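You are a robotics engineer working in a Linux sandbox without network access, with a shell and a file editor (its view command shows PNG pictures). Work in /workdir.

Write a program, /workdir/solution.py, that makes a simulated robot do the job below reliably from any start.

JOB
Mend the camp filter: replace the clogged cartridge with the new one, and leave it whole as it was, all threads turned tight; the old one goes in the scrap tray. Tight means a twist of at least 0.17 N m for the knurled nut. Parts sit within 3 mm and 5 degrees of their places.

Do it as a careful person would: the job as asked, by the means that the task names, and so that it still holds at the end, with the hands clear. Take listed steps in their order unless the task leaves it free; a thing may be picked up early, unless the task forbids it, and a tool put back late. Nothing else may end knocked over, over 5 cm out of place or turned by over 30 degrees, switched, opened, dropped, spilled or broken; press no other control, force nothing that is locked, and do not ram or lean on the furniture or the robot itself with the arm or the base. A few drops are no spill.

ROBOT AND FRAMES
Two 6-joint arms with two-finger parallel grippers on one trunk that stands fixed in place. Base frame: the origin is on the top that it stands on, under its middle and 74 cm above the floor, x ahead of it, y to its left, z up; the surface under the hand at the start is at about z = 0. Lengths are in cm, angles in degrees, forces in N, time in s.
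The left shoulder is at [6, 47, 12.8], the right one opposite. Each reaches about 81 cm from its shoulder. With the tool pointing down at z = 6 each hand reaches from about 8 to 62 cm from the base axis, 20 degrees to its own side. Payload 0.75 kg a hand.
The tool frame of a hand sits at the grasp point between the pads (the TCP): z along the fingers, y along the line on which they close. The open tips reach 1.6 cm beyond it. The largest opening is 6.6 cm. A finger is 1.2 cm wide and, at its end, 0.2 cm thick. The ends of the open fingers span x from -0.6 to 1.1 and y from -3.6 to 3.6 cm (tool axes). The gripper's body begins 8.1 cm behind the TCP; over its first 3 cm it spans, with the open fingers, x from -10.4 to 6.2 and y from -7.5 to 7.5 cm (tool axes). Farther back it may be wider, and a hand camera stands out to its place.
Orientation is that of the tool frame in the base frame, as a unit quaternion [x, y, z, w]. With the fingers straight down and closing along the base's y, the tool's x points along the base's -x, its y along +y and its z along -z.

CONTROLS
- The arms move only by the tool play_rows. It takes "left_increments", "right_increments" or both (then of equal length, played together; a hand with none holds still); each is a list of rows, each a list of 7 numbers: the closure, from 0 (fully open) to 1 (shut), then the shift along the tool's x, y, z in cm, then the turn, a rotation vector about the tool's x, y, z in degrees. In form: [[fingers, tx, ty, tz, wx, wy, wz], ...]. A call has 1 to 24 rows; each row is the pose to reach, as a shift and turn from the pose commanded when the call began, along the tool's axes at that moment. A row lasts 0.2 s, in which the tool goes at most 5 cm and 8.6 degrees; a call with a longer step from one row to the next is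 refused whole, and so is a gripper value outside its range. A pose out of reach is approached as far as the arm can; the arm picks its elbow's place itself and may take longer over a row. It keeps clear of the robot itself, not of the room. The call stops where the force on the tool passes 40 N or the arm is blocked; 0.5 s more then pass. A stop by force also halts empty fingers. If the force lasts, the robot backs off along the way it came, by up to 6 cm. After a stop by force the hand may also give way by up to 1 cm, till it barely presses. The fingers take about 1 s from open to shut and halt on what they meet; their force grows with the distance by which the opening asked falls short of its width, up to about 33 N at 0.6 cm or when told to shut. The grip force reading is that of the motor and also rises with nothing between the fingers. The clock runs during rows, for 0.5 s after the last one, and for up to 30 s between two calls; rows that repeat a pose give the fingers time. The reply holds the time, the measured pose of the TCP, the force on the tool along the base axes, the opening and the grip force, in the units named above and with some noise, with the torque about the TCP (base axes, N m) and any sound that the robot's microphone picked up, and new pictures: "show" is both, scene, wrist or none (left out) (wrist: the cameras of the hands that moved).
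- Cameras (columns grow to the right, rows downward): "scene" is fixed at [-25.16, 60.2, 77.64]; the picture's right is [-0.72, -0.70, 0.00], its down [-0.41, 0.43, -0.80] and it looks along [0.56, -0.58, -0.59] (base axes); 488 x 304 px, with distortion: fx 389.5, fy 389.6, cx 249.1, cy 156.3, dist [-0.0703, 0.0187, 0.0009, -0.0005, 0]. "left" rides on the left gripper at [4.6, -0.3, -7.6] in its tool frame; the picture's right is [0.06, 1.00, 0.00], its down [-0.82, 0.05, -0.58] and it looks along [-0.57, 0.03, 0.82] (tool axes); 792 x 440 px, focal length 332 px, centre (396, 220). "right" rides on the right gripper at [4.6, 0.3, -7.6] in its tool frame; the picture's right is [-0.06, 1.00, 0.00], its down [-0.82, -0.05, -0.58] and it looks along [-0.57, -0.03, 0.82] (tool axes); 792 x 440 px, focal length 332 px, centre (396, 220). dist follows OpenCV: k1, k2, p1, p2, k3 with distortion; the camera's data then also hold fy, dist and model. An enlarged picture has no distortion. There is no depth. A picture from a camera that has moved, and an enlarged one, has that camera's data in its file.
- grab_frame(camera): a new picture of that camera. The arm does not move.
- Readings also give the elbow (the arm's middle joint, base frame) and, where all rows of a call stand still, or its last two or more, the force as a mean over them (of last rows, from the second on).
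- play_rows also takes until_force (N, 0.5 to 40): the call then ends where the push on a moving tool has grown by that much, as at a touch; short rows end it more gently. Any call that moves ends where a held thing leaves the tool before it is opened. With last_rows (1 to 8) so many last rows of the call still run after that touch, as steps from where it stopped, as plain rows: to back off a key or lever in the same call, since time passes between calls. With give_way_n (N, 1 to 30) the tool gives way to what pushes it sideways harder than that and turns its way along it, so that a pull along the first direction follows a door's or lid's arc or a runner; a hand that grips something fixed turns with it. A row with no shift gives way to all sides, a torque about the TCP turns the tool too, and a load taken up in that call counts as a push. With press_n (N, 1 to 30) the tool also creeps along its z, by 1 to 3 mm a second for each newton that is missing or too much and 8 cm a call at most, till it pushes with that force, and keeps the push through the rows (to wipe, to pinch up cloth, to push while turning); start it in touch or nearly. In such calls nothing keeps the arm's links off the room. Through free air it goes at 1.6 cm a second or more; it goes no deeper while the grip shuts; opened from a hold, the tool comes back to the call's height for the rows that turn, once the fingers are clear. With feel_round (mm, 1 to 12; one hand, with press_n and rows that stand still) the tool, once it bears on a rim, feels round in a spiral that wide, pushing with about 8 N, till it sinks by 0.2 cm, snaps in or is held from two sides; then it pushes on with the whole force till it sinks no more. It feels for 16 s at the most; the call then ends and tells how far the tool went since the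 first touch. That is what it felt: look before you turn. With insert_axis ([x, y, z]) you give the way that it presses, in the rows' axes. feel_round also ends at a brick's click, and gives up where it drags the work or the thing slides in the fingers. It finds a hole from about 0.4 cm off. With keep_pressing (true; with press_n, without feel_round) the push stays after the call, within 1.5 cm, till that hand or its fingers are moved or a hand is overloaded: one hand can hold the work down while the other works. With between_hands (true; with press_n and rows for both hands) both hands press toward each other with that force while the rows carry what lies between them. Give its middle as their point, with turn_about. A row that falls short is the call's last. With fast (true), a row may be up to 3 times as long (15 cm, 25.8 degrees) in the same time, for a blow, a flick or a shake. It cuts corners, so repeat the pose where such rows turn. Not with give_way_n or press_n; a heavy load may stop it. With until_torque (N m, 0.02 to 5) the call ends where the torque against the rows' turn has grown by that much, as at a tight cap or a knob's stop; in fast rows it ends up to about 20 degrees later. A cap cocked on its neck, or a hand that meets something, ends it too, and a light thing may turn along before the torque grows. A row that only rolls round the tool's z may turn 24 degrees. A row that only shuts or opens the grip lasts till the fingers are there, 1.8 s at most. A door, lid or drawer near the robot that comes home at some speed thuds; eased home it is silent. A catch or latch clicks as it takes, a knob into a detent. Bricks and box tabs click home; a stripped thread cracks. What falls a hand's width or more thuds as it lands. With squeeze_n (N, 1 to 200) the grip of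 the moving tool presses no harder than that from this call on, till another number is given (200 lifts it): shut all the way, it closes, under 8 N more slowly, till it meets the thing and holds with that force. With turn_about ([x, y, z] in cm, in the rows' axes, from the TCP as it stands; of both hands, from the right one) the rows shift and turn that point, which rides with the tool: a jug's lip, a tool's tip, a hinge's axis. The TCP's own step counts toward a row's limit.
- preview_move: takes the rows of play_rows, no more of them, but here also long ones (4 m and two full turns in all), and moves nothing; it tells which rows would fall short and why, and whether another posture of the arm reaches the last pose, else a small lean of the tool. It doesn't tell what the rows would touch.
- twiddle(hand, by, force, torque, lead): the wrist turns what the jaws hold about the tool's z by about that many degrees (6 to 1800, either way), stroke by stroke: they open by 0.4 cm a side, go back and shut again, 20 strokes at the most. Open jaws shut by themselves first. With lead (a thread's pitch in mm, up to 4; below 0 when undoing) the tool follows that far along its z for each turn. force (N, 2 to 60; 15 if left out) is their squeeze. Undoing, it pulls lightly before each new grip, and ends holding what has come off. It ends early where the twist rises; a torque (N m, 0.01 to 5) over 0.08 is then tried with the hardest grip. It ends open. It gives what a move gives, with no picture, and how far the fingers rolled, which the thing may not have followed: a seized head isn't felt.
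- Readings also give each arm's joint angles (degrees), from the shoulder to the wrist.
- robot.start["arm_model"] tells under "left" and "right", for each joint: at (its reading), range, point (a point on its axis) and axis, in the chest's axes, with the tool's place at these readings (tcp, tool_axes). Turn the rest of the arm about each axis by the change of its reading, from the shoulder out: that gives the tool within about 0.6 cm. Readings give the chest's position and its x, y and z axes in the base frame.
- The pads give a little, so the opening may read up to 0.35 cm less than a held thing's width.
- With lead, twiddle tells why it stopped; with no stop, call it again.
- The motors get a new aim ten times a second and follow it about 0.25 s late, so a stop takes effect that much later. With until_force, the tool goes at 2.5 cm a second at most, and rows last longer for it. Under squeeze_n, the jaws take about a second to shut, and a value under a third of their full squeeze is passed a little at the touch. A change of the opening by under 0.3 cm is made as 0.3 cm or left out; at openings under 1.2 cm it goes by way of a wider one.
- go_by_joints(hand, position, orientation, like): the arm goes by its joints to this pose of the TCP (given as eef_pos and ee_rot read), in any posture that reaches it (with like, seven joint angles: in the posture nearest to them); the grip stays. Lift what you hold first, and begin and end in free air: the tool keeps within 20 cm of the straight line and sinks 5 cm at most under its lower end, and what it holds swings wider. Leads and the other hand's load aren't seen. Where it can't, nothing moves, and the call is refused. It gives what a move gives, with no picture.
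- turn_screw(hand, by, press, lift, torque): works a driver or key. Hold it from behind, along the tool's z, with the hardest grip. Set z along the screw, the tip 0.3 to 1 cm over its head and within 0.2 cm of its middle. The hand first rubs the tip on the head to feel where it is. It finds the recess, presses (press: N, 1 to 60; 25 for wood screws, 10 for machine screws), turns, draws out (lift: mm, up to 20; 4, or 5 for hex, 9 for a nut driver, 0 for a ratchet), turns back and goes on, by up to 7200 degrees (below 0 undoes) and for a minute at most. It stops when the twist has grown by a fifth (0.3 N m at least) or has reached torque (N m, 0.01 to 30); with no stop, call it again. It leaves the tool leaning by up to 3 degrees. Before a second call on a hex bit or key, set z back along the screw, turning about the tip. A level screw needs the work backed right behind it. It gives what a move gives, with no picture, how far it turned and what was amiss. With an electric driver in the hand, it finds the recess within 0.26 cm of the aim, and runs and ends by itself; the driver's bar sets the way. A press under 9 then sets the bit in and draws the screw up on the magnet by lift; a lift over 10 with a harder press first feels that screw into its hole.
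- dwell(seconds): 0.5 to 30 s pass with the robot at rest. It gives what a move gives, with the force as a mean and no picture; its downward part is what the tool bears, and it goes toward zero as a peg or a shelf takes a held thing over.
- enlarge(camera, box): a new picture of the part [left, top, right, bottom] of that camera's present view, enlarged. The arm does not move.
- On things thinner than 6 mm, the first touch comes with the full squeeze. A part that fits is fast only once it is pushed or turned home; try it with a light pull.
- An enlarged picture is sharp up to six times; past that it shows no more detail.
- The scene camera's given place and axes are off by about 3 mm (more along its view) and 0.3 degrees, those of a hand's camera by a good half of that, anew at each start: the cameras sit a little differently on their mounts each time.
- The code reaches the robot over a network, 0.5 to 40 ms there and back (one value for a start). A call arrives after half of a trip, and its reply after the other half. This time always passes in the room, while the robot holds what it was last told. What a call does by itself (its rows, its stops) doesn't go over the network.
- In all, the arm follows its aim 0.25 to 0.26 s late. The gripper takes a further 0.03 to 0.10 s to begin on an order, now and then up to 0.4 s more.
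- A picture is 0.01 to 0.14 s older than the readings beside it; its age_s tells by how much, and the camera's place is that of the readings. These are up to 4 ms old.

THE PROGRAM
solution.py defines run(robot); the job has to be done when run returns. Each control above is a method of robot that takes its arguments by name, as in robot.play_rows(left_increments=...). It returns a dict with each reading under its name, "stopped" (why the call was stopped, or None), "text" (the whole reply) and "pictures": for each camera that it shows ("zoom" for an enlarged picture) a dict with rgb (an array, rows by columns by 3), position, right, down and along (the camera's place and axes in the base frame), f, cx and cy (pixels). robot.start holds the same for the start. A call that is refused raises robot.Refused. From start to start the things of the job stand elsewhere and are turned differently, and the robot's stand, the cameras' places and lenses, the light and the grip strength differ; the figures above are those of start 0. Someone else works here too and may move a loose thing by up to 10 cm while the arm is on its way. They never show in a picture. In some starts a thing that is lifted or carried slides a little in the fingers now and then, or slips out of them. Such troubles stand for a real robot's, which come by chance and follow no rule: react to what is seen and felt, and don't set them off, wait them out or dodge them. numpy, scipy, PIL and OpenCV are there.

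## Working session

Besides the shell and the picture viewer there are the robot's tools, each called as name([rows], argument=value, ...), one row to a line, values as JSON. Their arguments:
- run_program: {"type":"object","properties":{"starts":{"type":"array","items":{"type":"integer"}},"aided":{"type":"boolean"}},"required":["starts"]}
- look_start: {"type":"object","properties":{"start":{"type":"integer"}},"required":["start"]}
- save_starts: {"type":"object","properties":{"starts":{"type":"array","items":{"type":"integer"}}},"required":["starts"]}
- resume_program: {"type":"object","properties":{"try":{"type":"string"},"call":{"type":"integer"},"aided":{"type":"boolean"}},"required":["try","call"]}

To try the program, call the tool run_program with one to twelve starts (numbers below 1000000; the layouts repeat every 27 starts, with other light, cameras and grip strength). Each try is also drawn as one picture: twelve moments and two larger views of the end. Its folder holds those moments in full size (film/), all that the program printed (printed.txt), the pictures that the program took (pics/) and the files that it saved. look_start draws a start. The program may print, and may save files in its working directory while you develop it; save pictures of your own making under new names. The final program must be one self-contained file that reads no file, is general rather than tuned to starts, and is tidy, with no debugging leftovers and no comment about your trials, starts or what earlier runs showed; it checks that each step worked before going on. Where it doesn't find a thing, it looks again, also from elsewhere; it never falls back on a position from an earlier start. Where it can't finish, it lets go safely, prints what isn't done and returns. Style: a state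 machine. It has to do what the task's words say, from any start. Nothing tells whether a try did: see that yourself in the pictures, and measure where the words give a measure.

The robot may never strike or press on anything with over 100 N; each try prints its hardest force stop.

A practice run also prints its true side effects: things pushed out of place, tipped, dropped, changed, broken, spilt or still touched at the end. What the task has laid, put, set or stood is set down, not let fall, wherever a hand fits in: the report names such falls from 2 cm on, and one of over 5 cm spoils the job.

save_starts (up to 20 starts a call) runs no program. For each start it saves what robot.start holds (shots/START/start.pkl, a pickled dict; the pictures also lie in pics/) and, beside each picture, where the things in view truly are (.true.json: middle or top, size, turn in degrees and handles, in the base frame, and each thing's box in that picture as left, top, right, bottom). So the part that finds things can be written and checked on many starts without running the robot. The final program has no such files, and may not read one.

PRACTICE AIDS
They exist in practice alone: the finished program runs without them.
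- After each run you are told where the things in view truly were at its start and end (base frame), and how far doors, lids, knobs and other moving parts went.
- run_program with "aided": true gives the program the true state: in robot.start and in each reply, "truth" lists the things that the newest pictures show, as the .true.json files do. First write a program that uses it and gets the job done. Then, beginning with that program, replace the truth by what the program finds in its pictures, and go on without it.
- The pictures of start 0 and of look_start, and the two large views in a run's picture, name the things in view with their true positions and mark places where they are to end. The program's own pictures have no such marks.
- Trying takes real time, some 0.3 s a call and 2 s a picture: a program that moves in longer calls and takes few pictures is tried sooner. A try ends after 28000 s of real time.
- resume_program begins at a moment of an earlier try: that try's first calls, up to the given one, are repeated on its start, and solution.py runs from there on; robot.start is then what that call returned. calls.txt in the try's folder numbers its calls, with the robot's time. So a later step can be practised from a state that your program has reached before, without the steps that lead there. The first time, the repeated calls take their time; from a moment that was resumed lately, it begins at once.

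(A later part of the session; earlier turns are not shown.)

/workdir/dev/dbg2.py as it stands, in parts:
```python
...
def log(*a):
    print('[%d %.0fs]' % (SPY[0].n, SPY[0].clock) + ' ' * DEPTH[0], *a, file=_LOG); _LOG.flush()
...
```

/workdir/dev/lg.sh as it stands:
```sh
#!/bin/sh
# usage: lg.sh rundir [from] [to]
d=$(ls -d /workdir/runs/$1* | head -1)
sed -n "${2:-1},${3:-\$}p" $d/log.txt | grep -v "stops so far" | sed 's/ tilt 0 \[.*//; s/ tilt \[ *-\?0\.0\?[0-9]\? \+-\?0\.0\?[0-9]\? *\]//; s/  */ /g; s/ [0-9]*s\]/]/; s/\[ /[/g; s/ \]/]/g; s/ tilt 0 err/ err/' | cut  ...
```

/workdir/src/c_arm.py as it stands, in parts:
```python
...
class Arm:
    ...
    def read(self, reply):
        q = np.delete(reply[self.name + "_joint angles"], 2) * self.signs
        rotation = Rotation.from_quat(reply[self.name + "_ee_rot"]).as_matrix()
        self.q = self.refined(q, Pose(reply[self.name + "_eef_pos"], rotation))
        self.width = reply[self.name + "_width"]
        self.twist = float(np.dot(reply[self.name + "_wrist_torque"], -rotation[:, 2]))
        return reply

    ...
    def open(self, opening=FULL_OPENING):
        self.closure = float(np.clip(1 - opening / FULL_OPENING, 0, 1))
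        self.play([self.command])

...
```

run_program(starts=[7,8,10,11,12,13,15,17,19,23,24,25], aided=true)

```text
start 7: the program ran to its end; ended at 1148 s after 848 calls; force stops 0; side effects: none; picture: runs/033_start7/film.png
truly, at the start (base frame, cm): new cartridge middle [44.2, -12.5, 4.3], turned 148.0 degrees; carbon block middle [32.0, 0.0, 13.2], turned -90.0 degrees; strainer disc middle [32.0, 0.0, 14.5], turned -90.0 degrees; filter dome middle [32.0, 0.0, 10.0], turned -90.0 degrees; yoke bar middle [32.0, 0.0, 17.5], turned -90.0 degrees; knurled nut middle [32.0, 5.2, 18.8], turned -90.0 degrees; knurled nut middle [32.0, -5.2, 18.8], turned -90.0 degrees; clogged cartridge middle [32.0, 0.0, 8.1], turned -90.0 degrees; scrap top [33.0, 27.0, 0.4], turned -90.0 degrees; filter base middle [32.0, 0.0, 9.4], turned -90.0 degrees; scrap tray middle [33.0, 27.0, 1.3], turned -90.0 degrees; filter leaflet middle [57.0, 30.4, 13.3], turned -86.0 degrees
truly, at the end (base frame, cm): new cartridge middle [32.1, -0.5, 8.1], turned -179.0 degrees; carbon block middle [32.1, -0.5, 13.2], turned -91.0 degrees; strainer disc middle [32.1, -0.6, 14.5], turned -91.0 degrees; filter dome middle [32.1, -0.5, 10.0], turned -91.0 degrees; yoke bar middle [32.3, -0.4, 17.5], turned -91.0 degrees; knurled nut middle [32.3, 4.7, 18.9], turned 153.0 degrees; knurled nut middle [32.1, -5.7, 18.8], turned 76.0 degrees; clogged cartridge middle [33.1, 27.3, 4.7], turned -29.0 degrees; scrap top [33.0, 27.0, 0.4], turned -90.0 degrees; scrap tray middle [33.0, 27.0, 1.3], turned -90.0 degrees; filter leaflet middle [57.0, 30.4, 13.3], turned -86.0 degrees
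Setback: the yoke is not under the hand
calls 848 clock 1148.3

start 8: the program ran to its end; ended at 997 s after 762 calls; force stops 0; side effects: none; picture: runs/033_start8/film.png
truly, at the start (base frame, cm): new cartridge middle [31.0, -28.6, 4.3], turned -55.0 degrees; carbon block middle [32.0, -10.0, 13.2], turned -90.0 degrees; strainer disc middle [32.0, -10.0, 14.5], turned -90.0 degrees; filter dome middle [32.0, -10.0, 10.0], turned -90.0 degrees; yoke bar middle [32.0, -10.0, 17.5], turned -90.0 degrees; knurled nut middle [32.0, -4.8, 18.8], turned -90.0 degrees; knurled nut middle [32.0, -15.2, 18.8], turned -90.0 degrees; clogged cartridge middle [32.0, -10.0, 8.1], turned -90.0 degrees; scrap top [33.0, 17.0, 0.4], turned -90.0 degrees; filter base middle [32.0, -10.0, 9.4], turned -90.0 degrees; filter leaflet middle [53.9, 24.2, 13.3], turned -96.0 degrees; scrap tray middle [33.0, 17.0, 1.3], turned -90.0 degrees
truly, at the end (base frame, cm): new cartridge middle [31.6, -10.2, 8.1], turned -39.0 degrees; seal ring middle [31.6, -10.2, 11.2], turned -91.0 degrees; carbon block middle [31.5, -10.3, 13.2], turned -92.0 degrees; strainer disc middle [31.5, -10.3, 14.5], turned -92.0 degrees; filter dome middle [31.5, -10.3, 10.0], turned -91.0 degrees; yoke bar middle [31.6, -10.3, 17.5], turned -91.0 degrees; knurled nut middle [31.6, -5.0, 18.9], turned 164.0 degrees; knurled nut middle [31.5, -15.4, 18.8], turned 78.0 degrees; clogged cartridge middle [33.1, 17.2, 4.7], turned -81.0 degrees; scrap top [33.0, 17.0, 0.4], turned -90.0 degrees; filter leaflet middle [53.9, 24.2, 13.3], turned -96.0 degrees; scrap tray middle [33.0, 17.0, 1.3], turned -90.0 degrees
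calls 762 clock 996.8

start 10: the program ran to its end; ended at 1198 s after 899 calls; force stops 0; side effects: none; picture: runs/033_start10/film.png
truly, at the start (base frame, cm): new cartridge middle [26.5, -32.8, 4.3], turned 64.0 degrees; seal ring middle [37.0, -5.0, 11.2], turned -90.0 degrees; carbon block middle [37.0, -5.0, 13.2], turned -90.0 degrees; strainer disc middle [37.0, -5.0, 14.5], turned -90.0 degrees; filter dome middle [37.0, -5.0, 10.0], turned -90.0 degrees; yoke bar middle [37.0, -5.0, 17.5], turned -90.0 degrees; knurled nut middle [37.0, 0.2, 18.8], turned -90.0 degrees; knurled nut middle [37.0, -10.2, 18.8], turned -90.0 degrees; clogged cartridge middle [37.0, -5.0, 8.1], turned -90.0 degrees; scrap top [38.0, 22.0, 0.4], turned -90.0 degrees; filter base middle [37.0, -5.0, 9.4], turned -90.0 degrees; scrap tray middle [38.0, 22.0, 1.3], turned -90.0 degrees; filter leaflet middle [61.9, 14.8, 13.3], turned -103.0 degrees
truly, at the end (base frame, cm): new cartridge middle [36.9, -5.5, 8.1], turned 86.0 degrees; carbon block middle [36.9, -5.5, 13.2], turned -90.0 degrees; strainer disc middle [36.8, -5.5, 14.5], turned -90.0 degrees; filter dome middle [36.9, -5.4, 10.0], turned -91.0 degrees; yoke bar middle [37.0, -5.5, 17.5], turned -91.0 degrees; knurled nut middle [37.0, -0.2, 18.9], turned 177.0 degrees; knurled nut middle [36.9, -10.6, 18.8], turned 49.0 degrees; clogged cartridge middle [37.5, 22.0, 4.7], turned -53.0 degrees; scrap top [38.0, 22.0, 0.4], turned -90.0 degrees; scrap tray middle [38.0, 22.0, 1.3], turned -90.0 degrees
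Setback: the near nut is not seen in the hand
calls 899 clock 1197.6

start 11: the program ran to its end; ended at 644 s after 456 calls; force stops 0; side effects: none; picture: runs/033_start11/film.png
truly, at the start (base frame, cm): new cartridge middle [14.2, -32.4, 4.3], turned -56.0 degrees; carbon block middle [22.0, -5.0, 13.2], turned -90.0 degrees; strainer disc middle [22.0, -5.0, 14.5], turned -90.0 degrees; filter dome middle [22.0, -5.0, 10.0], turned -90.0 degrees; yoke bar middle [22.0, -5.0, 17.5], turned -90.0 degrees; knurled nut middle [22.0, 0.2, 18.8], turned -90.0 degrees; knurled nut middle [22.0, -10.2, 18.8], turned -90.0 degrees; clogged cartridge middle [22.0, -5.0, 8.1], turned -90.0 degrees; scrap top [23.0, 22.0, 0.4], turned -90.0 degrees; filter base middle [22.0, -5.0, 9.4], turned -90.0 degrees; scrap tray middle [23.0, 22.0, 1.3], turned -90.0 degrees; filter leaflet middle [48.7, 14.3, 13.3], turned -81.0 degrees
truly, at the end (base frame, cm): new cartridge middle [41.2, -20.7, 4.3], turned -81.0 degrees; seal ring middle [10.5, -21.2, 0.4], turned 26.0 degrees; carbon block middle [28.9, -62.9, 1.6], turned 180.0 degrees; strainer disc middle [28.9, -62.9, 2.9], turned 180.0 degrees; filter dome middle [42.7, -56.7, 7.0], turned -160.0 degrees; yoke bar middle [35.3, -40.4, 0.5], turned -167.0 degrees; knurled nut middle [34.3, -31.7, 0.9], turned -67.0 degrees; knurled nut middle [23.3, -27.6, 0.9], turned -33.0 degrees; clogged cartridge middle [-9.8, -19.4, 4.3], turned -25.0 degrees; scrap top [23.0, 22.0, 0.4], turned -90.0 degrees
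Setback: the fingers did not close well on the clogged cartridge
Setback: the fingers did not close well on the clogged cartridge
Setback: row 1 steps farther than a row can; nothing moved
Setback: row 1 steps farther than a row can; nothing moved
Setback: row 1 steps farther than a row can; nothing moved
Setback: row 1 steps farther than a row can; nothing moved
Setback: row 1 steps farther than a row can; nothing moved
Not done: the clogged cartridge is not in the scrap tray
Not done: the new cartridge is not on the filter
Not done: the seal ring is not on the filter
Not done: the carbon block is not on the filter
Not done: the dome is not on the filter
Not done: the yoke is not on the filter
Not done: the near nut is not on the filter
Not done: the far nut is not on the filter
calls 451 clock 644.4

start 12: the program ran to its end; ended at 1417 s after 1020 calls; force stops 0; side effects: none; picture: runs/033_start12/film.png
truly, at the start (base frame, cm): new cartridge middle [37.7, -22.7, 4.3], turned 168.0 degrees; carbon block middle [37.0, -5.0, 13.2], turned -90.0 degrees; strainer disc middle [37.0, -5.0, 14.5], turned -90.0 degrees; filter dome middle [37.0, -5.0, 10.0], turned -90.0 degrees; yoke bar middle [37.0, -5.0, 17.5], turned -90.0 degrees; knurled nut middle [37.0, 0.2, 18.8], turned -90.0 degrees; knurled nut middle [37.0, -10.2, 18.8], turned -90.0 degrees; clogged cartridge middle [37.0, -5.0, 8.1], turned -90.0 degrees; scrap top [38.0, 22.0, 0.4], turned -90.0 degrees; filter base middle [37.0, -5.0, 9.4], turned -90.0 degrees; scrap tray middle [38.0, 22.0, 1.3], turned -90.0 degrees
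truly, at the end (base frame, cm): new cartridge middle [37.4, -5.8, 8.1], turned -88.0 degrees; seal ring middle [37.5, -5.8, 11.2], turned -73.0 degrees; carbon block middle [37.5, -5.9, 13.2], turned -91.0 degrees; strainer disc middle [37.5, -5.9, 14.5], turned -92.0 degrees; filter dome middle [37.5, -5.9, 10.0], turned -92.0 degrees; yoke bar middle [37.5, -6.0, 17.5], turned -91.0 degrees; knurled nut middle [37.5, -0.7, 18.9], turned 142.0 degrees; knurled nut middle [37.4, -11.1, 18.8], turned 70.0 degrees; clogged cartridge middle [37.6, 22.0, 4.7], turned -39.0 degrees; scrap top [38.0, 22.0, 0.4], turned -90.0 degrees; scrap tray middle [38.0, 22.0, 1.3], turned -90.0 degrees
Setback: turning the far nut was stopped: stopped in row 6 (right hand): the held thing left the tool; the commanded pose is now the measured one
calls 1020 clock 1417.2

start 13: the program ran to its end; ended at 1198 s after 877 calls; force stops 0; side effects: none; picture: runs/033_start13/film.png
truly, at the start (base frame, cm): new cartridge middle [43.2, -30.3, 4.3], turned 156.0 degrees; seal ring middle [37.0, -5.0, 11.2], turned -90.0 degrees; carbon block middle [37.0, -5.0, 13.2], turned -90.0 degrees; strainer disc middle [37.0, -5.0, 14.5], turned -90.0 degrees; filter dome middle [37.0, -5.0, 10.0], turned -90.0 degrees; yoke bar middle [37.0, -5.0, 17.5], turned -90.0 degrees; knurled nut middle [37.0, 0.2, 18.8], turned -90.0 degrees; knurled nut middle [37.0, -10.2, 18.8], turned -90.0 degrees; clogged cartridge middle [37.0, -5.0, 8.1], turned -90.0 degrees; scrap top [38.0, 22.0, 0.4], turned -90.0 degrees; filter base middle [37.0, -5.0, 9.4], turned -90.0 degrees; scrap tray middle [38.0, 22.0, 1.3], turned -90.0 degrees; filter leaflet middle [56.3,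 9.8, 13.3], turned -94.0 degrees
truly, at the end (base frame, cm): new cartridge middle [37.3, -5.7, 8.1], turned -174.0 degrees; seal ring middle [37.3, -5.8, 11.2], turned -114.0 degrees; carbon block middle [37.3, -5.8, 13.2], turned -92.0 degrees; strainer disc middle [37.3, -5.8, 14.5], turned -92.0 degrees; filter dome middle [37.4, -5.8, 10.0], turned -92.0 degrees; yoke bar middle [37.3, -5.7, 17.5], turned -91.0 degrees; knurled nut middle [37.4, -0.5, 18.9], turned 162.0 degrees; knurled nut middle [37.2, -10.9, 18.8], turned 75.0 degrees; clogged cartridge middle [37.6, 22.3, 4.7], turned -53.0 degrees; scrap top [38.0, 22.0, 0.4], turned -90.0 degrees; scrap tray middle [38.0, 22.0, 1.3], turned -90.0 degrees
calls 877 clock 1197.5

start 15: the program ran to its end; ended at 1108 s after 841 calls; force stops 0; side effects: none; picture: runs/033_start15/film.png
truly, at the start (base frame, cm): new cartridge middle [20.8, -19.5, 4.3], turned 64.0 degrees; carbon block middle [32.0, 5.0, 13.2], turned -90.0 degrees; strainer disc middle [32.0, 5.0, 14.5], turned -90.0 degrees; filter dome middle [32.0, 5.0, 10.0], turned -90.0 degrees; yoke bar middle [32.0, 5.0, 17.5], turned -90.0 degrees; knurled nut middle [32.0, 10.2, 18.8], turned -90.0 degrees; knurled nut middle [32.0, -0.2, 18.8], turned -90.0 degrees; clogged cartridge middle [32.0, 5.0, 8.1], turned -90.0 degrees; scrap top [33.0, 32.0, 0.4], turned -90.0 degrees; filter base middle [32.0, 5.0, 9.4], turned -90.0 degrees; scrap tray middle [33.0, 32.0, 1.3], turned -90.0 degrees; filter leaflet middle [55.3, 36.2, 13.3], turned -89.0 degrees
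truly, at the end (base frame, cm): new cartridge middle [33.2, 4.5, 8.1], turned 56.0 degrees; carbon block middle [33.2, 4.5, 13.2], turned -92.0 degrees; strainer disc middle [33.2, 4.5, 14.5], turned -93.0 degrees; filter dome middle [33.1, 4.4, 10.0], turned -90.0 degrees; yoke bar middle [33.2, 4.4, 17.5], turned -90.0 degrees; knurled nut middle [33.2, 9.6, 18.9], turned 180.0 degrees; knurled nut middle [33.2, -0.8, 18.8], turned 77.0 degrees; clogged cartridge middle [32.9, 32.2, 4.7], turned -46.0 degrees; scrap top [33.0, 32.0, 0.4], turned -90.0 degrees; scrap tray middle [33.0, 32.0, 1.3], turned -90.0 degrees; filter leaflet middle [55.3, 36.2, 13.3], turned -89.0 degrees
calls 841 clock 1107.9

start 17: the program ran to its end; ended at 656 s after 514 calls; force stops 0; side effects: none; picture: runs/033_start17/film.png
truly, at the start (base frame, cm): new cartridge middle [41.3, -28.6, 4.3], turned -126.0 degrees; carbon block middle [37.0, -10.0, 13.2], turned -90.0 degrees; strainer disc middle [37.0, -10.0, 14.5], turned -90.0 degrees; filter dome middle [37.0, -10.0, 10.0], turned -90.0 degrees; yoke bar middle [37.0, -10.0, 17.5], turned -90.0 degrees; knurled nut middle [37.0, -4.8, 18.8], turned -90.0 degrees; knurled nut middle [37.0, -15.2, 18.8], turned -90.0 degrees; clogged cartridge middle [37.0, -10.0, 8.1], turned -90.0 degrees; scrap top [38.0, 17.0, 0.4], turned -90.0 degrees; filter base middle [37.0, -10.0, 9.4], turned -90.0 degrees; scrap tray middle [38.0, 17.0, 1.3], turned -90.0 degrees
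truly, at the end (base frame, cm): new cartridge middle [7.7, -9.7, 2.1], turned -85.0 degrees; seal ring middle [10.2, -21.2, 0.4], turned -68.0 degrees; carbon block middle [32.0, -55.8, 1.6], turned 173.0 degrees; strainer disc middle [32.0, -55.8, 2.9], turned 170.0 degrees; filter dome middle [48.6, -55.3, 7.0], turned -165.0 degrees; yoke bar middle [34.9, -42.2, 0.5], turned -173.0 degrees; knurled nut middle [34.9, -33.5, 0.9], turned -45.0 degrees; knurled nut middle [20.6, -20.9, 0.9], turned 5.0 degrees; clogged cartridge middle [37.6, 17.1, 4.7], turned -77.0 degrees; scrap top [38.0, 17.0, 0.4], turned -90.0 degrees; scrap tray middle [38.0, 17.0, 1.3], turned -90.0 degrees
Setback: the right arm was stopped: stopped in row 10 (right hand): the held thing left the tool; the commanded pose is now the measured one
Setback: the new cartridge is nowhere to be seen
Setback: the new cartridge is nowhere to be seen
Setback: the new cartridge is nowhere to be seen
Not done: the new cartridge is not on the filter
Not done: the seal ring is not on the filter
Not done: the carbon block is not on the filter
Not done: the dome is not on the filter
Not done: the yoke is not on the filter
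Not done: the near nut is not on the filter
Not done: the far nut is not on the filter
calls 514 clock 655.7

start 19: the program ran to its end; ended at 1200 s after 875 calls; force stops 0; side effects: none; picture: runs/033_start19/film.png
truly, at the start (base frame, cm): new cartridge middle [24.4, -13.5, 4.3], turned -130.0 degrees; carbon block middle [37.0, -5.0, 13.2], turned -90.0 degrees; strainer disc middle [37.0, -5.0, 14.5], turned -90.0 degrees; filter dome middle [37.0, -5.0, 10.0], turned -90.0 degrees; yoke bar middle [37.0, -5.0, 17.5], turned -90.0 degrees; knurled nut middle [37.0, 0.2, 18.8], turned -90.0 degrees; knurled nut middle [37.0, -10.2, 18.8], turned -90.0 degrees; clogged cartridge middle [37.0, -5.0, 8.1], turned -90.0 degrees; scrap top [38.0, 22.0, 0.4], turned -90.0 degrees; filter base middle [37.0, -5.0, 9.4], turned -90.0 degrees; scrap tray middle [38.0, 22.0, 1.3], turned -90.0 degrees; filter leaflet middle [63.1, 20.3, 13.3], turned -87.0 degrees
truly, at the end (base frame, cm): new cartridge middle [37.4, -5.7, 8.1], turned 134.0 degrees; carbon block middle [37.4, -5.8, 13.2], turned -92.0 degrees; strainer disc middle [37.5, -5.7, 14.5], turned -92.0 degrees; filter dome middle [37.4, -5.8, 10.0], turned -91.0 degrees; yoke bar middle [37.4, -5.7, 17.5], turned -91.0 degrees; knurled nut middle [37.5, -0.5, 18.9], turned 168.0 degrees; knurled nut middle [37.3, -10.9, 18.8], turned 72.0 degrees; clogged cartridge middle [38.0, 22.0, 4.7], turned -51.0 degrees; scrap top [38.0, 22.0, 0.4], turned -90.0 degrees; scrap tray middle [38.0, 22.0, 1.3], turned -90.0 degrees
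calls 875 clock 1199.8

start 23: the program ran to its end; ended at 1113 s after 876 calls; force stops 0; side effects: none; picture: runs/033_start23/film.png
truly, at the start (base frame, cm): new cartridge middle [23.3, -17.7, 4.3], turned -155.0 degrees; carbon block middle [27.0, 0.0, 13.2], turned -90.0 degrees; strainer disc middle [27.0, 0.0, 14.5], turned -90.0 degrees; filter dome middle [27.0, 0.0, 10.0], turned -90.0 degrees; yoke bar middle [27.0, 0.0, 17.5], turned -90.0 degrees; knurled nut middle [27.0, 5.2, 18.8], turned -90.0 degrees; knurled nut middle [27.0, -5.2, 18.8], turned -90.0 degrees; clogged cartridge middle [27.0, 0.0, 8.1], turned -90.0 degrees; scrap top [28.0, 27.0, 0.4], turned -90.0 degrees; scrap tray middle [28.0, 27.0, 1.3], turned -90.0 degrees; filter leaflet middle [56.1, 29.8, 13.3], turned -83.0 degrees; filter base middle [27.0, 0.0, 9.4], turned -90.0 degrees
truly, at the end (base frame, cm): new cartridge middle [27.1, -0.2, 8.1], turned -119.0 degrees; carbon block middle [27.0, -0.2, 13.2], turned -91.0 degrees; strainer disc middle [27.0, -0.2, 14.5], turned -91.0 degrees; filter dome middle [27.0, -0.2, 10.0], turned -91.0 degrees; yoke bar middle [27.1, -0.2, 17.5], turned -91.0 degrees; knurled nut middle [27.1, 5.0, 18.9], turned 116.0 degrees; knurled nut middle [27.1, -5.4, 18.8], turned 75.0 degrees; clogged cartridge middle [28.0, 26.9, 4.7], turned -105.0 degrees; scrap top [28.0, 27.0, 0.4], turned -90.0 degrees; scrap tray middle [28.0, 27.0, 1.3], turned -90.0 degrees; filter leaflet middle [56.1, 29.8, 13.3], turned -83.0 degrees
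calls 876 clock 1112.7

start 24: the program ran to its end; ended at 1205 s after 901 calls; force stops 0; side effects: none; picture: runs/033_start24/film.png
truly, at the start (base frame, cm): new cartridge middle [16.2, -9.1, 4.3], turned 71.0 degrees; carbon block middle [32.0, -5.0, 13.2], turned -90.0 degrees; strainer disc middle [32.0, -5.0, 14.5], turned -90.0 degrees; filter dome middle [32.0, -5.0, 10.0], turned -90.0 degrees; yoke bar middle [32.0, -5.0, 17.5], turned -90.0 degrees; knurled nut middle [32.0, 0.2, 18.8], turned -90.0 degrees; knurled nut middle [32.0, -10.2, 18.8], turned -90.0 degrees; clogged cartridge middle [32.0, -5.0, 8.1], turned -90.0 degrees; scrap top [33.0, 22.0, 0.4], turned -90.0 degrees; filter base middle [32.0, -5.0, 9.4], turned -90.0 degrees; scrap tray middle [33.0, 22.0, 1.3], turned -90.0 degrees; filter leaflet middle [57.5, 27.7, 13.3], turned -74.0 degrees
truly, at the end (base frame, cm): new cartridge middle [32.9, -5.7, 8.1], turned 51.0 degrees; carbon block middle [32.9, -5.8, 13.2], turned -92.0 degrees; strainer disc middle [32.9, -5.8, 14.5], turned -92.0 degrees; filter dome middle [32.9, -5.7, 10.0], turned -93.0 degrees; yoke bar middle [32.9, -5.7, 17.5], turned -92.0 degrees; knurled nut middle [33.0, -0.4, 18.9], turned 161.0 degrees; knurled nut middle [32.7, -10.8, 18.8], turned 77.0 degrees; clogged cartridge middle [32.9, 22.1, 4.7], turned -36.0 degrees; scrap tray middle [33.0, 22.0, 1.3], turned -90.0 degrees; filter leaflet middle [57.5, 27.7, 13.3], turned -74.0 degrees
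Setback: the seal ring is not under the hand
calls 901 clock 1205.2

start 25: the program ran to its end; ended at 1129 s after 847 calls; force stops 0; side effects: none; picture: runs/033_start25/film.png
truly, at the start (base frame, cm): new cartridge middle [32.1, -14.6, 4.3], turned 177.0 degrees; carbon block middle [27.0, 5.0, 13.2], turned -90.0 degrees; strainer disc middle [27.0, 5.0, 14.5], turned -90.0 degrees; filter dome middle [27.0, 5.0, 10.0], turned -90.0 degrees; yoke bar middle [27.0, 5.0, 17.5], turned -90.0 degrees; knurled nut middle [27.0, 10.2, 18.8], turned -90.0 degrees; knurled nut middle [27.0, -0.2, 18.8], turned -90.0 degrees; clogged cartridge middle [27.0, 5.0, 8.1], turned -90.0 degrees; scrap top [28.0, 32.0, 0.4], turned -90.0 degrees; filter base middle [27.0, 5.0, 9.4], turned -90.0 degrees; scrap tray middle [28.0, 32.0, 1.3], turned -90.0 degrees; filter leaflet middle [53.3, 34.8, 13.3], turned -106.0 degrees
truly, at the end (base frame, cm): new cartridge middle [27.8, 4.4, 8.1], turned 180.0 degrees; carbon block middle [27.9, 4.4, 13.2], turned -92.0 degrees; strainer disc middle [27.9, 4.4, 14.5], turned -92.0 degrees; filter dome middle [27.9, 4.4, 10.0], turned -92.0 degrees; yoke bar middle [27.7, 4.5, 17.5], turned -92.0 degrees; knurled nut middle [28.0, 9.7, 18.9], turned 168.0 degrees; knurled nut middle [27.6, -0.7, 18.8], turned 71.0 degrees; clogged cartridge middle [27.9, 31.9, 4.7], turned -23.0 degrees; scrap top [28.0, 32.0, 0.4], turned -90.0 degrees; scrap tray middle [28.0, 32.0, 1.3], turned -90.0 degrees; filter leaflet middle [53.3, 34.8, 13.3], turned -106.0 degrees
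calls 847 clock 1128.6
```

```bash
cd /workdir; n=$(grep -n "STATE take_out_old" runs/033_start11/log.txt | head -1 | cut -d: -f1); dev/lg.sh 033_start11 $n $((n+62)) | cut -c1-170
```

```text
[317] == STATE take_out_old 18:41:49
[317] take r clogged cartridge
[317] close_on r clogged cartridge 53.86 None
[322] filter r True 402/0.94 F [22.36 -4.92] 88.9 err [0.46 -0.02] -1.1
[322] sees clogged cartridge True 81/0.82 [-0. 0.03 3.82] true [21.9, -4.9, 8.1] err [0.43 -0.01 0.02]
[324] filter r True 267/0.92 F [22.36 -4.91] 88.9 err [0.46 -0.01] -1.1
[324] sees clogged cartridge True 124/0.81 [0.01 0.03 3.72] true [21.9, -4.9, 8.1] err [0.43 0. -0.08]
[325] settled [-0.02 -0.01 -0.05] [0.02 0.08 -0.02]
[326] shut 3.96 19.6 F [-1.9, -7.0, 1.2]
[328] sees clogged cartridge True 132/0.89 [0.28 0.1 6.26] true [21.8, -4.8, 9.9] err [0.5 -0.04 -0.06]
[329] set_down r clogged cartridge [-10. -19. 0.] 119.77
[332] sees clogged cartridge True 137/0.77 [0.29 0.1 6.26] tilt [-0.1 -0.11] true [-9.8, -19.3, 8.0] err [-0.06 0.53 -0.11]
[334] nod 0.45 -> 0.46 z 6.14 F [2.4, -4.8, 0.3]
[335] nod 0.45 -> -0.00 z 6.14 F [4.9, -6.1, 11.6]
[339] sees clogged cartridge True 153/0.86 [-9.81 -18.81 -0.15] true [-9.8, -19.4, 4.3] err [-0.01 0.59 -0.15]
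[341] == STATE scrap_old 18:42:17
[341] find l scrap tray
[343] sees scrap tray True 148/0.85 [23.94 22. -0.04] true [23.0, 22.0, 1.3] err [0.94 -0. -0.09] yaw err -0.6
[343] take l clogged cartridge 
[343] find l clogged cartridge
[345] sees clogged cartridge False 37/0.56 [-9.81 -18.81 -0.15] true [-9.8, -19.4, 4.3] err [-0.01 0.59 -0.15]
[345] spot clogged cartridge False [-9.81 -18.81 -0.15] true [-9.8, -19.4, 4.3] err [-0.01 0.59 -0.15]
[347] sees clogged cartridge False 14/0.22 [-9.81 -18.81 -0.15] true [-9.8, -19.4, 4.3] err [-0.01 0.59 -0.15]
[347] spot clogged cartridge False [-9.81 -18.81 -0.15] true [-9.8, -19.4, 4.3] err [-0.01 0.59 -0.15]
[349] sees clogged cartridge True 32/0.89 [-9.85 -19.14 -0.07] true [-9.8, -19.4, 4.3] err [-0.05 0.26 -0.07]
[349] close_on l clogged cartridge -63.48 42
[351] ROBOT: play_rows None ["left hand out of reach, approached as far as the arm can: row 7 (row 7: the arm would meet the robot's body; short by 2.
[352] ROBOT: play_rows None ["left hand out of reach, approached as far as the arm can: row 7 (row 7: the arm would meet the robot's body; short by 1.
[353] sees clogged cartridge True 118/0.95 [-9.76 -19. 0.22] true [-9.8, -19.4, 4.3] err [0.03 0.4 0.22]
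[354] ROBOT: play_rows None ['the left forearm leant on something, up to 12 N']
[355] ROBOT: play_rows None ["left hand out of reach, approached as far as the arm can: row 3 (row 3: the arm would meet the robot's body; short by 0.
[356] sees clogged cartridge True 123/0.94 [-9.79 -19.09 0.17] true [-9.8, -19.4, 4.3] err [0.01 0.31 0.17]
[357] ROBOT: play_rows None ['the left wrist leant on something, up to 10 N']
[358] ROBOT: play_rows None ['the left wrist leant on something, up to 9 N']
[359] ROBOT: play_rows None ['the left wrist leant on something, up to 9 N']
[360] ROBOT: play_rows None ['the left wrist leant on something, up to 9 N']
[361] ROBOT: play_rows None ['the left wrist leant on something, up to 9 N']
[362] nod 6.70 -> 0.30 z 12.62 F [2.1, -15.8, 3.2]
[363] ROBOT: play_rows None ['left hand out of reach, approached as far as the arm can: row 4 (row 4: the arm is stretched; short by 2.6 cm and 3.0 de
[364] nod 6.71 -> -3.05 z 15.67 F [8.7, -26.7, 5.8]
[365] ROBOT: play_rows None ['left hand out of reach, approached as far as the arm can: row 1 (row 1: the arm is stretched; short by 3.5 cm and 3.0 de
[366] nod 9.76 -> 2.32 z 13.35 F [1.3, -5.2, 4.6]
[368] nod 7.44 -> -0.02 z 13.37 F [-2.9, 9.0, -1.2]
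[369] ROBOT: play_rows None ['left hand out of reach, approached as far as the arm can: row 1 (row 1: the arm is stretched; short by 1.1 cm and 1.0 de
[373] settled [36.75 14.23 12.67] [49.12 -6.57 -25.14]
[374] shut 0.0 26.2 F [4.0, -8.6, -1.5]
[374] !! TROUBLE the fingers did not close well on the clogged cartridge close_on < take < scrap_old
[374] == STATE recover 18:42:54
[374] free_hand l
[378] free_hand r
[383] view_filter
[385] filter r True 206/0.91 F [22.38 -4.79] 88.6 err [0.48 0.11] -1.4
[385] == STATE take_out_old 18:43:03
[386] == STATE scrap_old 18:43:05
[386] find l scrap tray
[388] sees scrap tray True 137/0.84 [23.93 21.98 -0.17] true [23.0, 22.0, 1.3] err [0.93 -0.02 -0.22] yaw err -0.9
[388] take l clogged cartridge 
[388] find l clogged cartridge
[390] sees clogged cartridge False 36/0.55 [-9.79 -19.09 0.17] true [-9.8, -19.4, 4.3] err [0.01 0.31 0.17]
[390] spot clogged cartridge False [-9.79 -19.09 0.17] true [-9.8, -19.4, 4.3] err [0.01 0.31 0.17]
[392] sees clogged cartridge False 9/0.14 [-9.79 -19.09 0.17] true [-9.8, -19.4, 4.3] err [0.01 0.31 0.17]
[392] spot clogged cartridge False [-9.79 -19.09 0.17] true [-9.8, -19.4, 4.3] err [0.01 0.31 0.17]
[394] sees clogged cartridge True 62/0.97 [-9.72 -18.98 0.06] true [-9.8, -19.4, 4.3] err [0.08 0.42 0.06]
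```

```bash
cd /workdir && for s in 7 10 12 17 24; do echo == $s; n=$(grep -n "TROUBLE" runs/033_start$s/log.txt | head -1 | cut -d: -f1); dev/lg.sh 033_start$s $((n-7)) $((n+11)) | cut -c1-150; done
```

```text
== 7
[538] sees dome True 106/0.74 [-0.13 0.07 2.92] true [31.8, -8.9, 10.0] err [0.67 -0.19 -0.08]
[538] == STATE put_together 18:45:56
[538] take r yoke
[538] find r yoke
[541] sees yoke True 114/0.99 [44.96 -38.9 -0.43] true [44.5, -38.3, 0.5] err [0.46 -0.6 -0.43] yaw err -0.4
[541] close_on r yoke 11.61 0.00
[545] sees yoke False 0/0.00 [44.96 -38.9 -0.43] true [38.3, -35.9, 0.5] err [6.66 -3. -0.43] yaw err -0.4
[545] !! TROUBLE the yoke is not under the hand close_on < take < put_together
[545] == STATE recover 18:46:03
[545] free_hand l
[549] free_hand r
[555] view_filter
[557] filter r True 103/0.86 F [32.5 -8.92] 87.2 err [0.6 -0.12] 0.2
[557] == STATE put_together 18:46:16
[557] take r yoke
[557] find r yoke
[559] sees yoke False 22/0.19 [44.96 -38.9 -0.43] true [38.3, -35.9, 0.5] err [6.66 -3. -0.43] yaw err -0.4
[559] spot yoke True [40.21 -36.12 -0.32] true [38.3, -35.9, 0.5] err [1.91 -0.22 -0.32] yaw err -0.2
[559] close_on r yoke 11.79 0.00
== 10
[600] sees near nut True 146/0.79 [20.82 -21.38 0.11] true [20.3, -21.6, 0.9] err [0.52 0.22 0.06]
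[606] settled [-0.03 -0.07 0.05] [0.09 0.23 -0.04]
[607] shut 2.15 19.6 F [3.2, 1.9, 0.2]
[609] sees near nut True 98/0.79 [-0.15 -0.02 2.27] true [20.3, -21.6, 2.1] err [0.57 0.28 0.1]
[610] start_nut near nut
[611] inspect near nut [-0.55 -0.06 3.01] [-0.27 0. -0.96] true [20.3, -21.5, 21.8] err [0.86 0.81 -0.65]
[615] filter r True 70/1.00 F [37.47 -12.41] 85.1 err [0.57 0.29] 0.1
[615] !! TROUBLE the near nut is not seen in the hand inspect < hold_over < start_nut < start_nuts
[615] == STATE recover 18:47:39
[615] free_hand l
[619] free_hand r
[623] set_down r near nut [21.7 -8.07 0.] 68.00
[626] inspect near nut [-0.03 -0.04 2.17] [-0.06 0.03 -1.] true [20.8, -9.0, 4.8] tilt 16 err [0.39 0.08 0.18]
[628] nod 0.45 -> 0.12 z 2.37 F [-1.2, -3.7, 9.6]
[632] sees near nut True 130/0.83 [21.46 -7.9 0.13] true [21.0, -8.1, 0.9] err [0.46 0.2 0.08]
[632] view_filter
[635] filter r True 60/0.85 F [37.55 -12.31] 83.9 err [0.65 0.39] -1.1
[635] == STATE start_nuts 18:48:06
[635] take r near nut
== 12
[847] shut 2.29 17.1 F [-2.7, -3.0, -0.3]
[848] roll 300 q6 151.6 lag 0.7 twist 0.11 2.26 F [-9.0, -13.4, -4.4]
[852] filter r True 316/0.87 F [37.88 -12.45] 85.1 err [0.98 0.05] 0.1
[855] settled [0.04 0.02 1.04] [0.13 -0.39 -0.07]
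[856] shut 2.14 19.1 F [4.3, 4.9, 2.7]
[857] ROBOT: play_rows stopped in row 6 (right hand): the held thing left the tool; the commanded pose is now the measured one ['stopped in row 6 (rig
[857] roll 300 q6 -41.3 lag 0.0 twist -0.03 0.0 F [-9.3, -10.2, -8.4]
[857] !! TROUBLE turning the far nut was stopped: stopped in row 6 (right hand): the held thing left the tool; the commanded pose is now the measured 
[857] == STATE recover 18:55:55
[857] free_hand l
[861] free_hand r
[866] view_filter
[868] filter r True 166/0.93 F [37.74 -12.44] 83.5 err [0.84 0.06] -1.5
[868] == STATE run_nuts_down 18:56:02
[871] filter r True 214/0.93 F [37.74 -12.42] 83.5 err [0.84 0.08] -1.5
[872] run_down far nut
[874] filter r True 325/0.85 F [37.75 -12.41] 83.5 err [0.85 0.09] -1.5
[875] nod 0.37 -> 0.23 z 20.56 F [-0.5, -0.1, 3.5]
[876] nod 0.28 -> 0.08 z 20.48 F [0.7, 2.4, 4.9]
== 17
[401] close_on r new cartridge 71.77 0.00
[405] sees new cartridge True 172/0.97 [18.59 -9.15 -0.03] true [18.0, -9.0, 4.3] err [0.59 -0.14 -0.03]
[407] sees new cartridge True 212/0.93 [18.59 -9.17 -0.01] true [18.0, -9.0, 4.3] err [0.59 -0.17 -0.01]
[408] settled [-0.08 -0.09 -0.08] [-0.15 0.2 0.01]
[409] shut 4.0 19.6 F [3.5, 9.3, -0.1]
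[411] sees new cartridge True 153/0.87 [0.19 0. 6.21] tilt [-0.13 0.16] true [18.0, -8.9, 5.2] tilt 1 err [0.5 -0.24 0.]
[412] ROBOT: play_rows stopped in row 10 (right hand): the held thing left the tool; the commanded pose is now the measured one ['heard: thud', 'stopp
[412] !! TROUBLE the right arm was stopped: stopped in row 10 (right hand): the held thing left the tool; the commanded pose is now the measured one p
[412] == STATE recover 18:43:26
[412] free_hand l
[416] free_hand r
[420] view_filter
[422] filter r True 167/0.94 F [37.57 -12.38] 87.4 err [0.67 -0.48] 0.4
[422] fell_back new cartridge
[422] find r new cartridge
[424] sees new cartridge False 0/0.00 [18.49 -9.1 0.] true [7.7, -9.7, 2.1] tilt 90 err [10.79 0.6 2.2]
[424] spot new cartridge False [18.49 -9.1 0.] true [7.7, -9.7, 2.1] tilt 90 err [10.79 0.6 2.2]
[426] sees new cartridge False 0/0.00 [18.49 -9.1 0.] true [7.7, -9.7, 2.1] tilt 90 err [10.79 0.6 2.2]
[426] spot new cartridge False [18.49 -9.1 0.] true [7.7, -9.7, 2.1] tilt 90 err [10.79 0.6 2.2]
== 24
[409] sees new cartridge True 70/0.72 [-0.05 -0.05 3.75] true [32.2, -9.3, 8.1] err [0.61 0.06 -0.05]
[409] == STATE put_together 18:43:16
[409] take r seal ring
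[409] find r seal ring
[412] sees seal ring True 45/1.00 [31.38 -41.57 -0.1] true [30.6, -41.6, 0.4] err [0.78 0.03 -0.1]
[412] close_on r seal ring 12.05 0.00
[416] sees seal ring False 0/0.00 [31.38 -41.57 -0.1] true [27.6, -50.1, 0.4] err [3.78 8.53 -0.1]
[416] !! TROUBLE the seal ring is not under the hand close_on < take < put_together
[416] == STATE recover 18:43:22
[416] free_hand l
[420] free_hand r
[426] view_filter
[428] filter r True 179/0.93 F [32.73 -9.05] 84.6 err [0.53 0.25] 0.6
[428] == STATE put_together 18:43:30
[428] take r seal ring
[428] find r seal ring
[430] sees seal ring False 0/0.00 [31.38 -41.57 -0.1] true [27.4, -50.7, 0.4] err [3.98 9.13 -0.1]
[430] spot seal ring True [28.16 -50.72 -0.05] true [27.4, -50.7, 0.4] err [0.76 -0.02 -0.05]
[430] close_on r seal ring -49.56 0.00
```

```bash
cd /workdir && n=$(grep -n "TROUBLE" runs/033_start12/log.txt | head -1 | cut -d: -f1); dev/lg.sh 033_start12 $((n-24)) $((n-2)) | cut -c1-150; dev/lg.sh 033_start12 $((n+12)) $((n+24)); sed -n 850,858p runs/033_start12/calls.txt; for k in yoke "seal ring" "carbon block" dome "new cartridge"; do echo $k; python3 dev/r1.py 033 "$k" | sed 's/.*n=//' | tr '\n' ' '; done; echo; grep -c "roll 70" runs/033*/log.txt | sed 's/.*://' | tr '\n' ' '; grep -h ROBOT runs/033*/log.txt | sed 's/^\[[0-9]* [0-9]*s\] *//' | cut -c1-120 | sed 's/[0-9.]\+/N/g' | sort | uniq -c | sort -rn | head -12
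```

```text
[818] roll 230 q6 148.3 lag 0.7 twist 0.03 2.14 F [9.9, 14.3, 5.2]
[820] == STATE start_nuts 18:54:46
[820] == STATE run_nuts_down 18:54:46
[824] filter r True 213/0.93 F [38.05 -12.68] 86.6 err [0.95 0.02] 0.6
[825] run_down far nut
[827] filter r True 320/0.85 F [38.03 -12.64] 86.3 err [0.93 0.06] 0.3
[828] nod 0.37 -> 0.41 z 20.65 F [-5.1, -7.0, 0.3]
[829] settled [0.06 -0.06 0.53] [-0.81 0.16 -0.1]
[830] shut 2.33 17.1 F [4.0, 4.6, 4.2]
[831] roll 300 q6 150.9 lag 0.5 twist 0.03 2.29 F [-0.2, 0.5, 0.7]
[835] filter r True 306/0.85 F [38.03 -12.63] 86.1 err [0.93 0.07] 0.1
[837] settled [0.09 0.01 0.74] [0.33 -0.56 0.05]
[838] shut 2.2 19.7 F [10.0, 13.0, 14.4]
[839] roll 300 q6 150.9 lag 0.3 twist 0.07 2.14 F [3.2, 6.5, 2.4]
[843] filter r True 303/0.82 F [37.94 -12.47] 85.6 err [1.04 0.03] 0.6
[845] nod 0.71 -> 0.74 z 20.50 F [-4.3, -6.1, 0.5]
[846] settled [0.06 -0.02 0.46] [-0.9 0.12 -0.06]
[847] shut 2.29 17.1 F [-2.7, -3.0, -0.3]
[848] roll 300 q6 151.6 lag 0.7 twist 0.11 2.26 F [-9.0, -13.4, -4.4]
[852] filter r True 316/0.87 F [37.88 -12.45] 85.1 err [0.98 0.05] 0.1
[855] settled [0.04 0.02 1.04] [0.13 -0.39 -0.07]
[856] shut 2.14 19.1 F [4.3, 4.9, 2.7]
[857] ROBOT: play_rows stopped in row 6 (right hand): the held thing left the tool; the commanded pose is now the measured one ['stopped in row 6 (rig
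[877] settled [0. -0.08 0.26] [-0.17 0.22 -0.03]
[878] shut 2.33 18.3 F [3.6, 5.8, 4.4]
[879] roll 300 q6 149.7 lag 0.6 twist 0.02 2.33 F [14.4, 18.8, 13.7]
[883] filter r True 324/0.85 F [37.78 -12.4] 83.5 err [0.88 0.1] -1.5
[884] nod 0.31 -> 0.23 z 20.41 F [-4.3, -7.1, -0.5]
[884] settled [0.1 -0.02 0.08] [-0.16 -0.01 -0.01]
[885] shut 2.17 17.4 F [2.7, 3.4, 8.1]
[886] roll 300 q6 149.5 lag 1.0 twist 0.04 2.14 F [-4.6, -6.7, -0.1]
[890] filter r True 326/0.84 F [37.74 -12.33] 83.5 err [0.94 0.07] -0.5
[891] settled [-0. -0.04 0.04] [-0.6 0.45 0.14]
[892] shut 2.29 17.8 F [8.6, 9.9, 3.8]
[893] roll 257 q6 106.8 lag 1.0 twist -0.01 2.26 F [-9.3, -9.9, -6.2]
[899] filter r True 308/0.93 F [37.68 -12.33] 83.1 err [0.88 0.07] -0.9
850 1192.3 s play_rows
851 1195.6 s play_rows
852 1195.6 s grab_frame
853 1196.5 s play_rows
854 1198.4 s play_rows
855 1200.4 s play_rows
856 1201.7 s play_rows
857 1204.0 s play_rows
858 1204.7 s play_rows
yoke
1 6 1 1 2 1 4 1 1 1 seal ring
1 1 1 1 1 1 1 1 1 1 carbon block
1 1 1 1 1 1 1 1 1 1 dome
2 2 2 2 2 2 2 2 2 2 new cartridge
1 1 1 1 1 1 1 1 1 1 
2 0 3 2 2 0 2 2 2 2 2 2      12 ROBOT: play_rows None ['left hand out of reach, approached as far as the arm can: row N (row N: the arm is stretched; sh
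     10 ROBOT: play_rows None ['the left wrist leant on something, up to N N']
      6 ROBOT: play_rows None ["left hand out of reach, approached as far as the arm can: row N (row N: the arm would meet the r
      4 ROBOT: play_rows None ['left hand out of reach, approached as far as the arm can: row N (row N: joint N at its end (N is
      2 ROBOT: play_rows None ['the left forearm leant on something, up to N N']
      1 ROBOT: play_rows stopped in row N (right hand): the held thing left the tool; the commanded pose is now the measured one
      1 ROBOT: play_rows stopped in row N (right hand): the held thing left the tool; the commanded pose is now the measured on
```

```bash
cd /workdir && python3 - <<'EOF'
import re,glob,numpy as np
for f in sorted(glob.glob('runs/03[03]*/log.txt')):
    z=[(int(m.group(1)),float(m.group(2).split()[2])) for m in re.finditer(r'\[(\d+) \d+s\] +settled \[([^\]]*)\]',open(f).read())]
    a=np.array(z); big=[(n,v) for n,v in z if abs(v)>0.3]
    print(f[5:-8],len(z),'mean %.2f sd %.2f'%(a[:,1].mean(),a[:,1].std()),big[:14])
EOF
dev/lg.sh 033_start12 | grep -n "^\[7[0-9][0-9]\]" | grep -v "filter r\|sees" | cut -d: -f2- | tail -42
```

```text
030_start0 75 mean 0.01 sd 0.08 []
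030_start1 25 mean 0.02 sd 0.05 []
030_start14 29 mean 0.01 sd 0.07 []
030_start16 38 mean 0.03 sd 0.07 []
030_start18 68 mean -0.03 sd 0.13 [(291, 0.35), (846, -0.55), (855, -0.43), (879, -0.41)]
030_start2 78 mean 0.01 sd 0.08 []
030_start20 56 mean 0.07 sd 0.15 [(643, 0.47), (669, 0.47), (677, 0.35), (696, 0.72), (704, 0.42)]
030_start22 66 mean -0.01 sd 0.12 [(852, 0.58), (947, -0.35)]
030_start3 72 mean -0.00 sd 0.13 [(241, -0.35), (900, -0.44), (908, 0.32), (920, -0.39)]
030_start5 57 mean 0.07 sd 0.13 [(211, 0.35), (646, 0.63), (677, 0.5)]
030_start6 57 mean 0.02 sd 0.09 [(687, 0.32)]
030_start9 53 mean 0.02 sd 0.10 [(757, -0.38)]
033_start10 56 mean -0.03 sd 0.14 [(215, -0.39), (719, -0.7), (731, -0.34)]
033_start11 25 mean 2.42 sd 9.68 [(373, 12.67), (418, 48.23)]
033_start12 62 mean 0.11 sd 0.24 [(565, 0.41), (650, 0.52), (678, 0.76), (798, 0.74), (810, 0.5), (829, 0.53), (837, 0.74), (846, 0.46), (855, 1.04)]
033_start13 55 mean -0.11 sd 0.21 [(203, -0.59), (549, -0.99), (682, -0.32), (701, -0.36), (712, -0.56), (720, -0.58), (728, -0.35), (779, -0.49)]
033_start15 55 mean -0.02 sd 0.11 [(213, -0.47), (675, -0.31)]
033_start17 26 mean -0.02 sd 0.10 [(225, 0.34)]
033_start19 56 mean -0.04 sd 0.17 [(226, -0.46), (237, -0.64), (245, -0.35), (321, -0.47), (742, 0.34)]
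033_start23 55 mean 0.01 sd 0.16 [(677, 0.41), (689, -0.66)]
033_start24 57 mean -0.02 sd 0.12 [(748, -0.33), (764, -0.46), (772, -0.47)]
033_start25 55 mean 0.03 sd 0.07 []
033_start7 55 mean 0.03 sd 0.14 [(193, -0.33), (519, 0.31), (652, 0.31), (705, 0.33), (715, -0.49), (815, 0.42)]
033_start8 53 mean 0.01 sd 0.12 [(171, -0.58)]
[708] inspect yoke [0.32 0.02 1.68] [0.3 -0. -0.95] true [36.6, -12.3, 20.1] tilt 5 err [1.01 0.03 -0.12] yaw err -0.5
[710] settled [-0.06 -0.01 0.08] [-0.51 0.17 -0.14]
[711] inspect yoke [0.34 0.02 1.67] [0.3 -0. -0.95] true [36.5, -12.6, 19.8] tilt 1 err [1.03 0.07 -0.12] yaw err -0.4
[712] nod 0.45 -> 0.61 z 20.07 F [-15.4, -23.0, -11.8]
[713] nod 0.45 -> 0.32 z 19.75 F [-12.9, -19.2, -4.8]
[714] nod 0.45 -> 0.52 z 19.23 F [-9.2, -15.4, -3.7]
[715] nod 0.45 -> 0.48 z 18.75 F [-12.8, -19.8, -4.8]
[716] nod 0.45 -> 0.30 z 18.45 F [-19.1, -28.8, -6.5]
[717] nod 0.45 -> -0.00 z 18.45 F [-9.5, -14.1, 2.3]
[719] inspect yoke [0.4 0.02 1.66] [0.26 -0. -0.97] true [36.8, -12.4, 18.0] tilt 7 err [1.01 0. -0.12] yaw err -0.5
[722] == STATE put_together 18:52:00
[722] == STATE start_nuts 18:52:00
[722] take r near nut
[722] find r near nut
[725] close_on r near nut 60.32 0.00
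[737] settled [-0.09 -0. 0.3] [-1.18 -0.19 -0.01]
[738] shut 2.26 19.2 F [-1.2, -2.9, 0.0]
[741] start_nut near nut
[745] line_up near nut 192.97 0.75 [0. 0. 0.]
[749] nod 0.17 -> 0.43 z 21.34 F [-11.4, -13.3, -7.7]
[750] nod -0.52 -> -0.40 z 21.73 F [-0.1, -1.3, -8.1]
[751] nod 0.02 -> -0.31 z 22.04 F [-2.7, -3.3, -2.1]
[752] nod 0.75 -> 0.71 z 21.33 F [-12.4, -15.5, -4.9]
[754] settled [0.01 0.03 0.1] [-1.38 1.47 -0.22]
[755] inspect near nut [-0.24 0. 2.6] [-0.1 0. -1.] true [36.4, -17.5, 19.8] tilt 2 err [1.01 -0.05 0.1]
[760] nod 1.58 -> 1.10 z 21.38 F [-11.8, -14.5, -0.5]
[761] roll 70 q6 -79.1 lag 0.6 twist 0.15 2.14 F [-17.3, -24.3, -2.0]
[763] nod -0.50 -> 0.01 z 21.37 F [2.1, 1.2, -16.7]
[765] roll 230 q6 150.4 lag 0.8 twist 0.06 2.14 F [-2.0, 0.9, -7.9]
[767] == STATE start_nuts 18:53:17
[767] take r far nut
[767] find r far nut
[770] close_on r far nut 24.09 0.00
[778] nod 0.15 -> 0.16 z 2.28 F [-6.8, -5.3, 1.4]
[783] settled [-0.17 0.03 0.19] [-2.46 0.02 -0.17]
[784] shut 2.17 18.8 F [-0.2, 0.8, -0.2]
[787] start_nut far nut
[791] line_up far nut 201.18 0.75 [0. 0. 0.]
[795] nod 0.22 -> 0.49 z 21.20 F [-15.7, -20.3, -12.7]
[796] nod -0.55 -> -0.52 z 21.71 F [-2.4, -3.2, -9.7]
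[797] nod 0.21 -> 0.16 z 21.55 F [-8.0, -11.5, -4.0]
[798] settled [-0.05 -0.01 0.74] [-1.54 0.95 0.08]
```

```bash
cd /workdir && for s in 8 19; do n=$(grep -n "fit yoke" runs/033_start$s/log.txt | head -1 | cut -d: -f1); m=$(grep -n "STATE start_nuts" runs/033_start$s/log.txt | head -1 | cut -d: -f1); dev/lg.sh 033_start$s $n $m | python3 -c "
import sys,re
out=''
for l in sys.stdin:
    l=l.strip()
    if 'nod' in l: out+=' '+re.search(r'z (\S+)',l).group(1)
    elif 'line_up' in l: out+='\n'+l.split('1.30')[1]
    elif 'sees yoke' in l: last=re.sub(r'.*True','',l); out+=' |'+re.sub(r' true \[[^\]]*\]','',last) if not out.endswith(']') and 'settled' in prev else ''
    elif 'filter r' in l: fe=l.split('err')[1]
    if 'filter r' not in l: prev=l
print(out, '\nfilter err',fe)
"; done
```

```text
 [0. 0. 0.] 20.71 20.83 | 230/0.98 [0.27 -0.08 1.75] tilt [-0.52 -0.78] tilt 1 err [-0.84 0.31 -0.15] yaw err 0.5 20.34 19.72 19.08 18.61 18.60 
filter err  [-0.73 0.22] 0.4

 [0. 0. 0.] 20.30 20.27 20.82 20.27 20.84 20.27 21.03
 [0. 0. 0.] 20.23 19.70 19.19 18.53 18.52 
filter err  [0.69 -0.] -0.2
```

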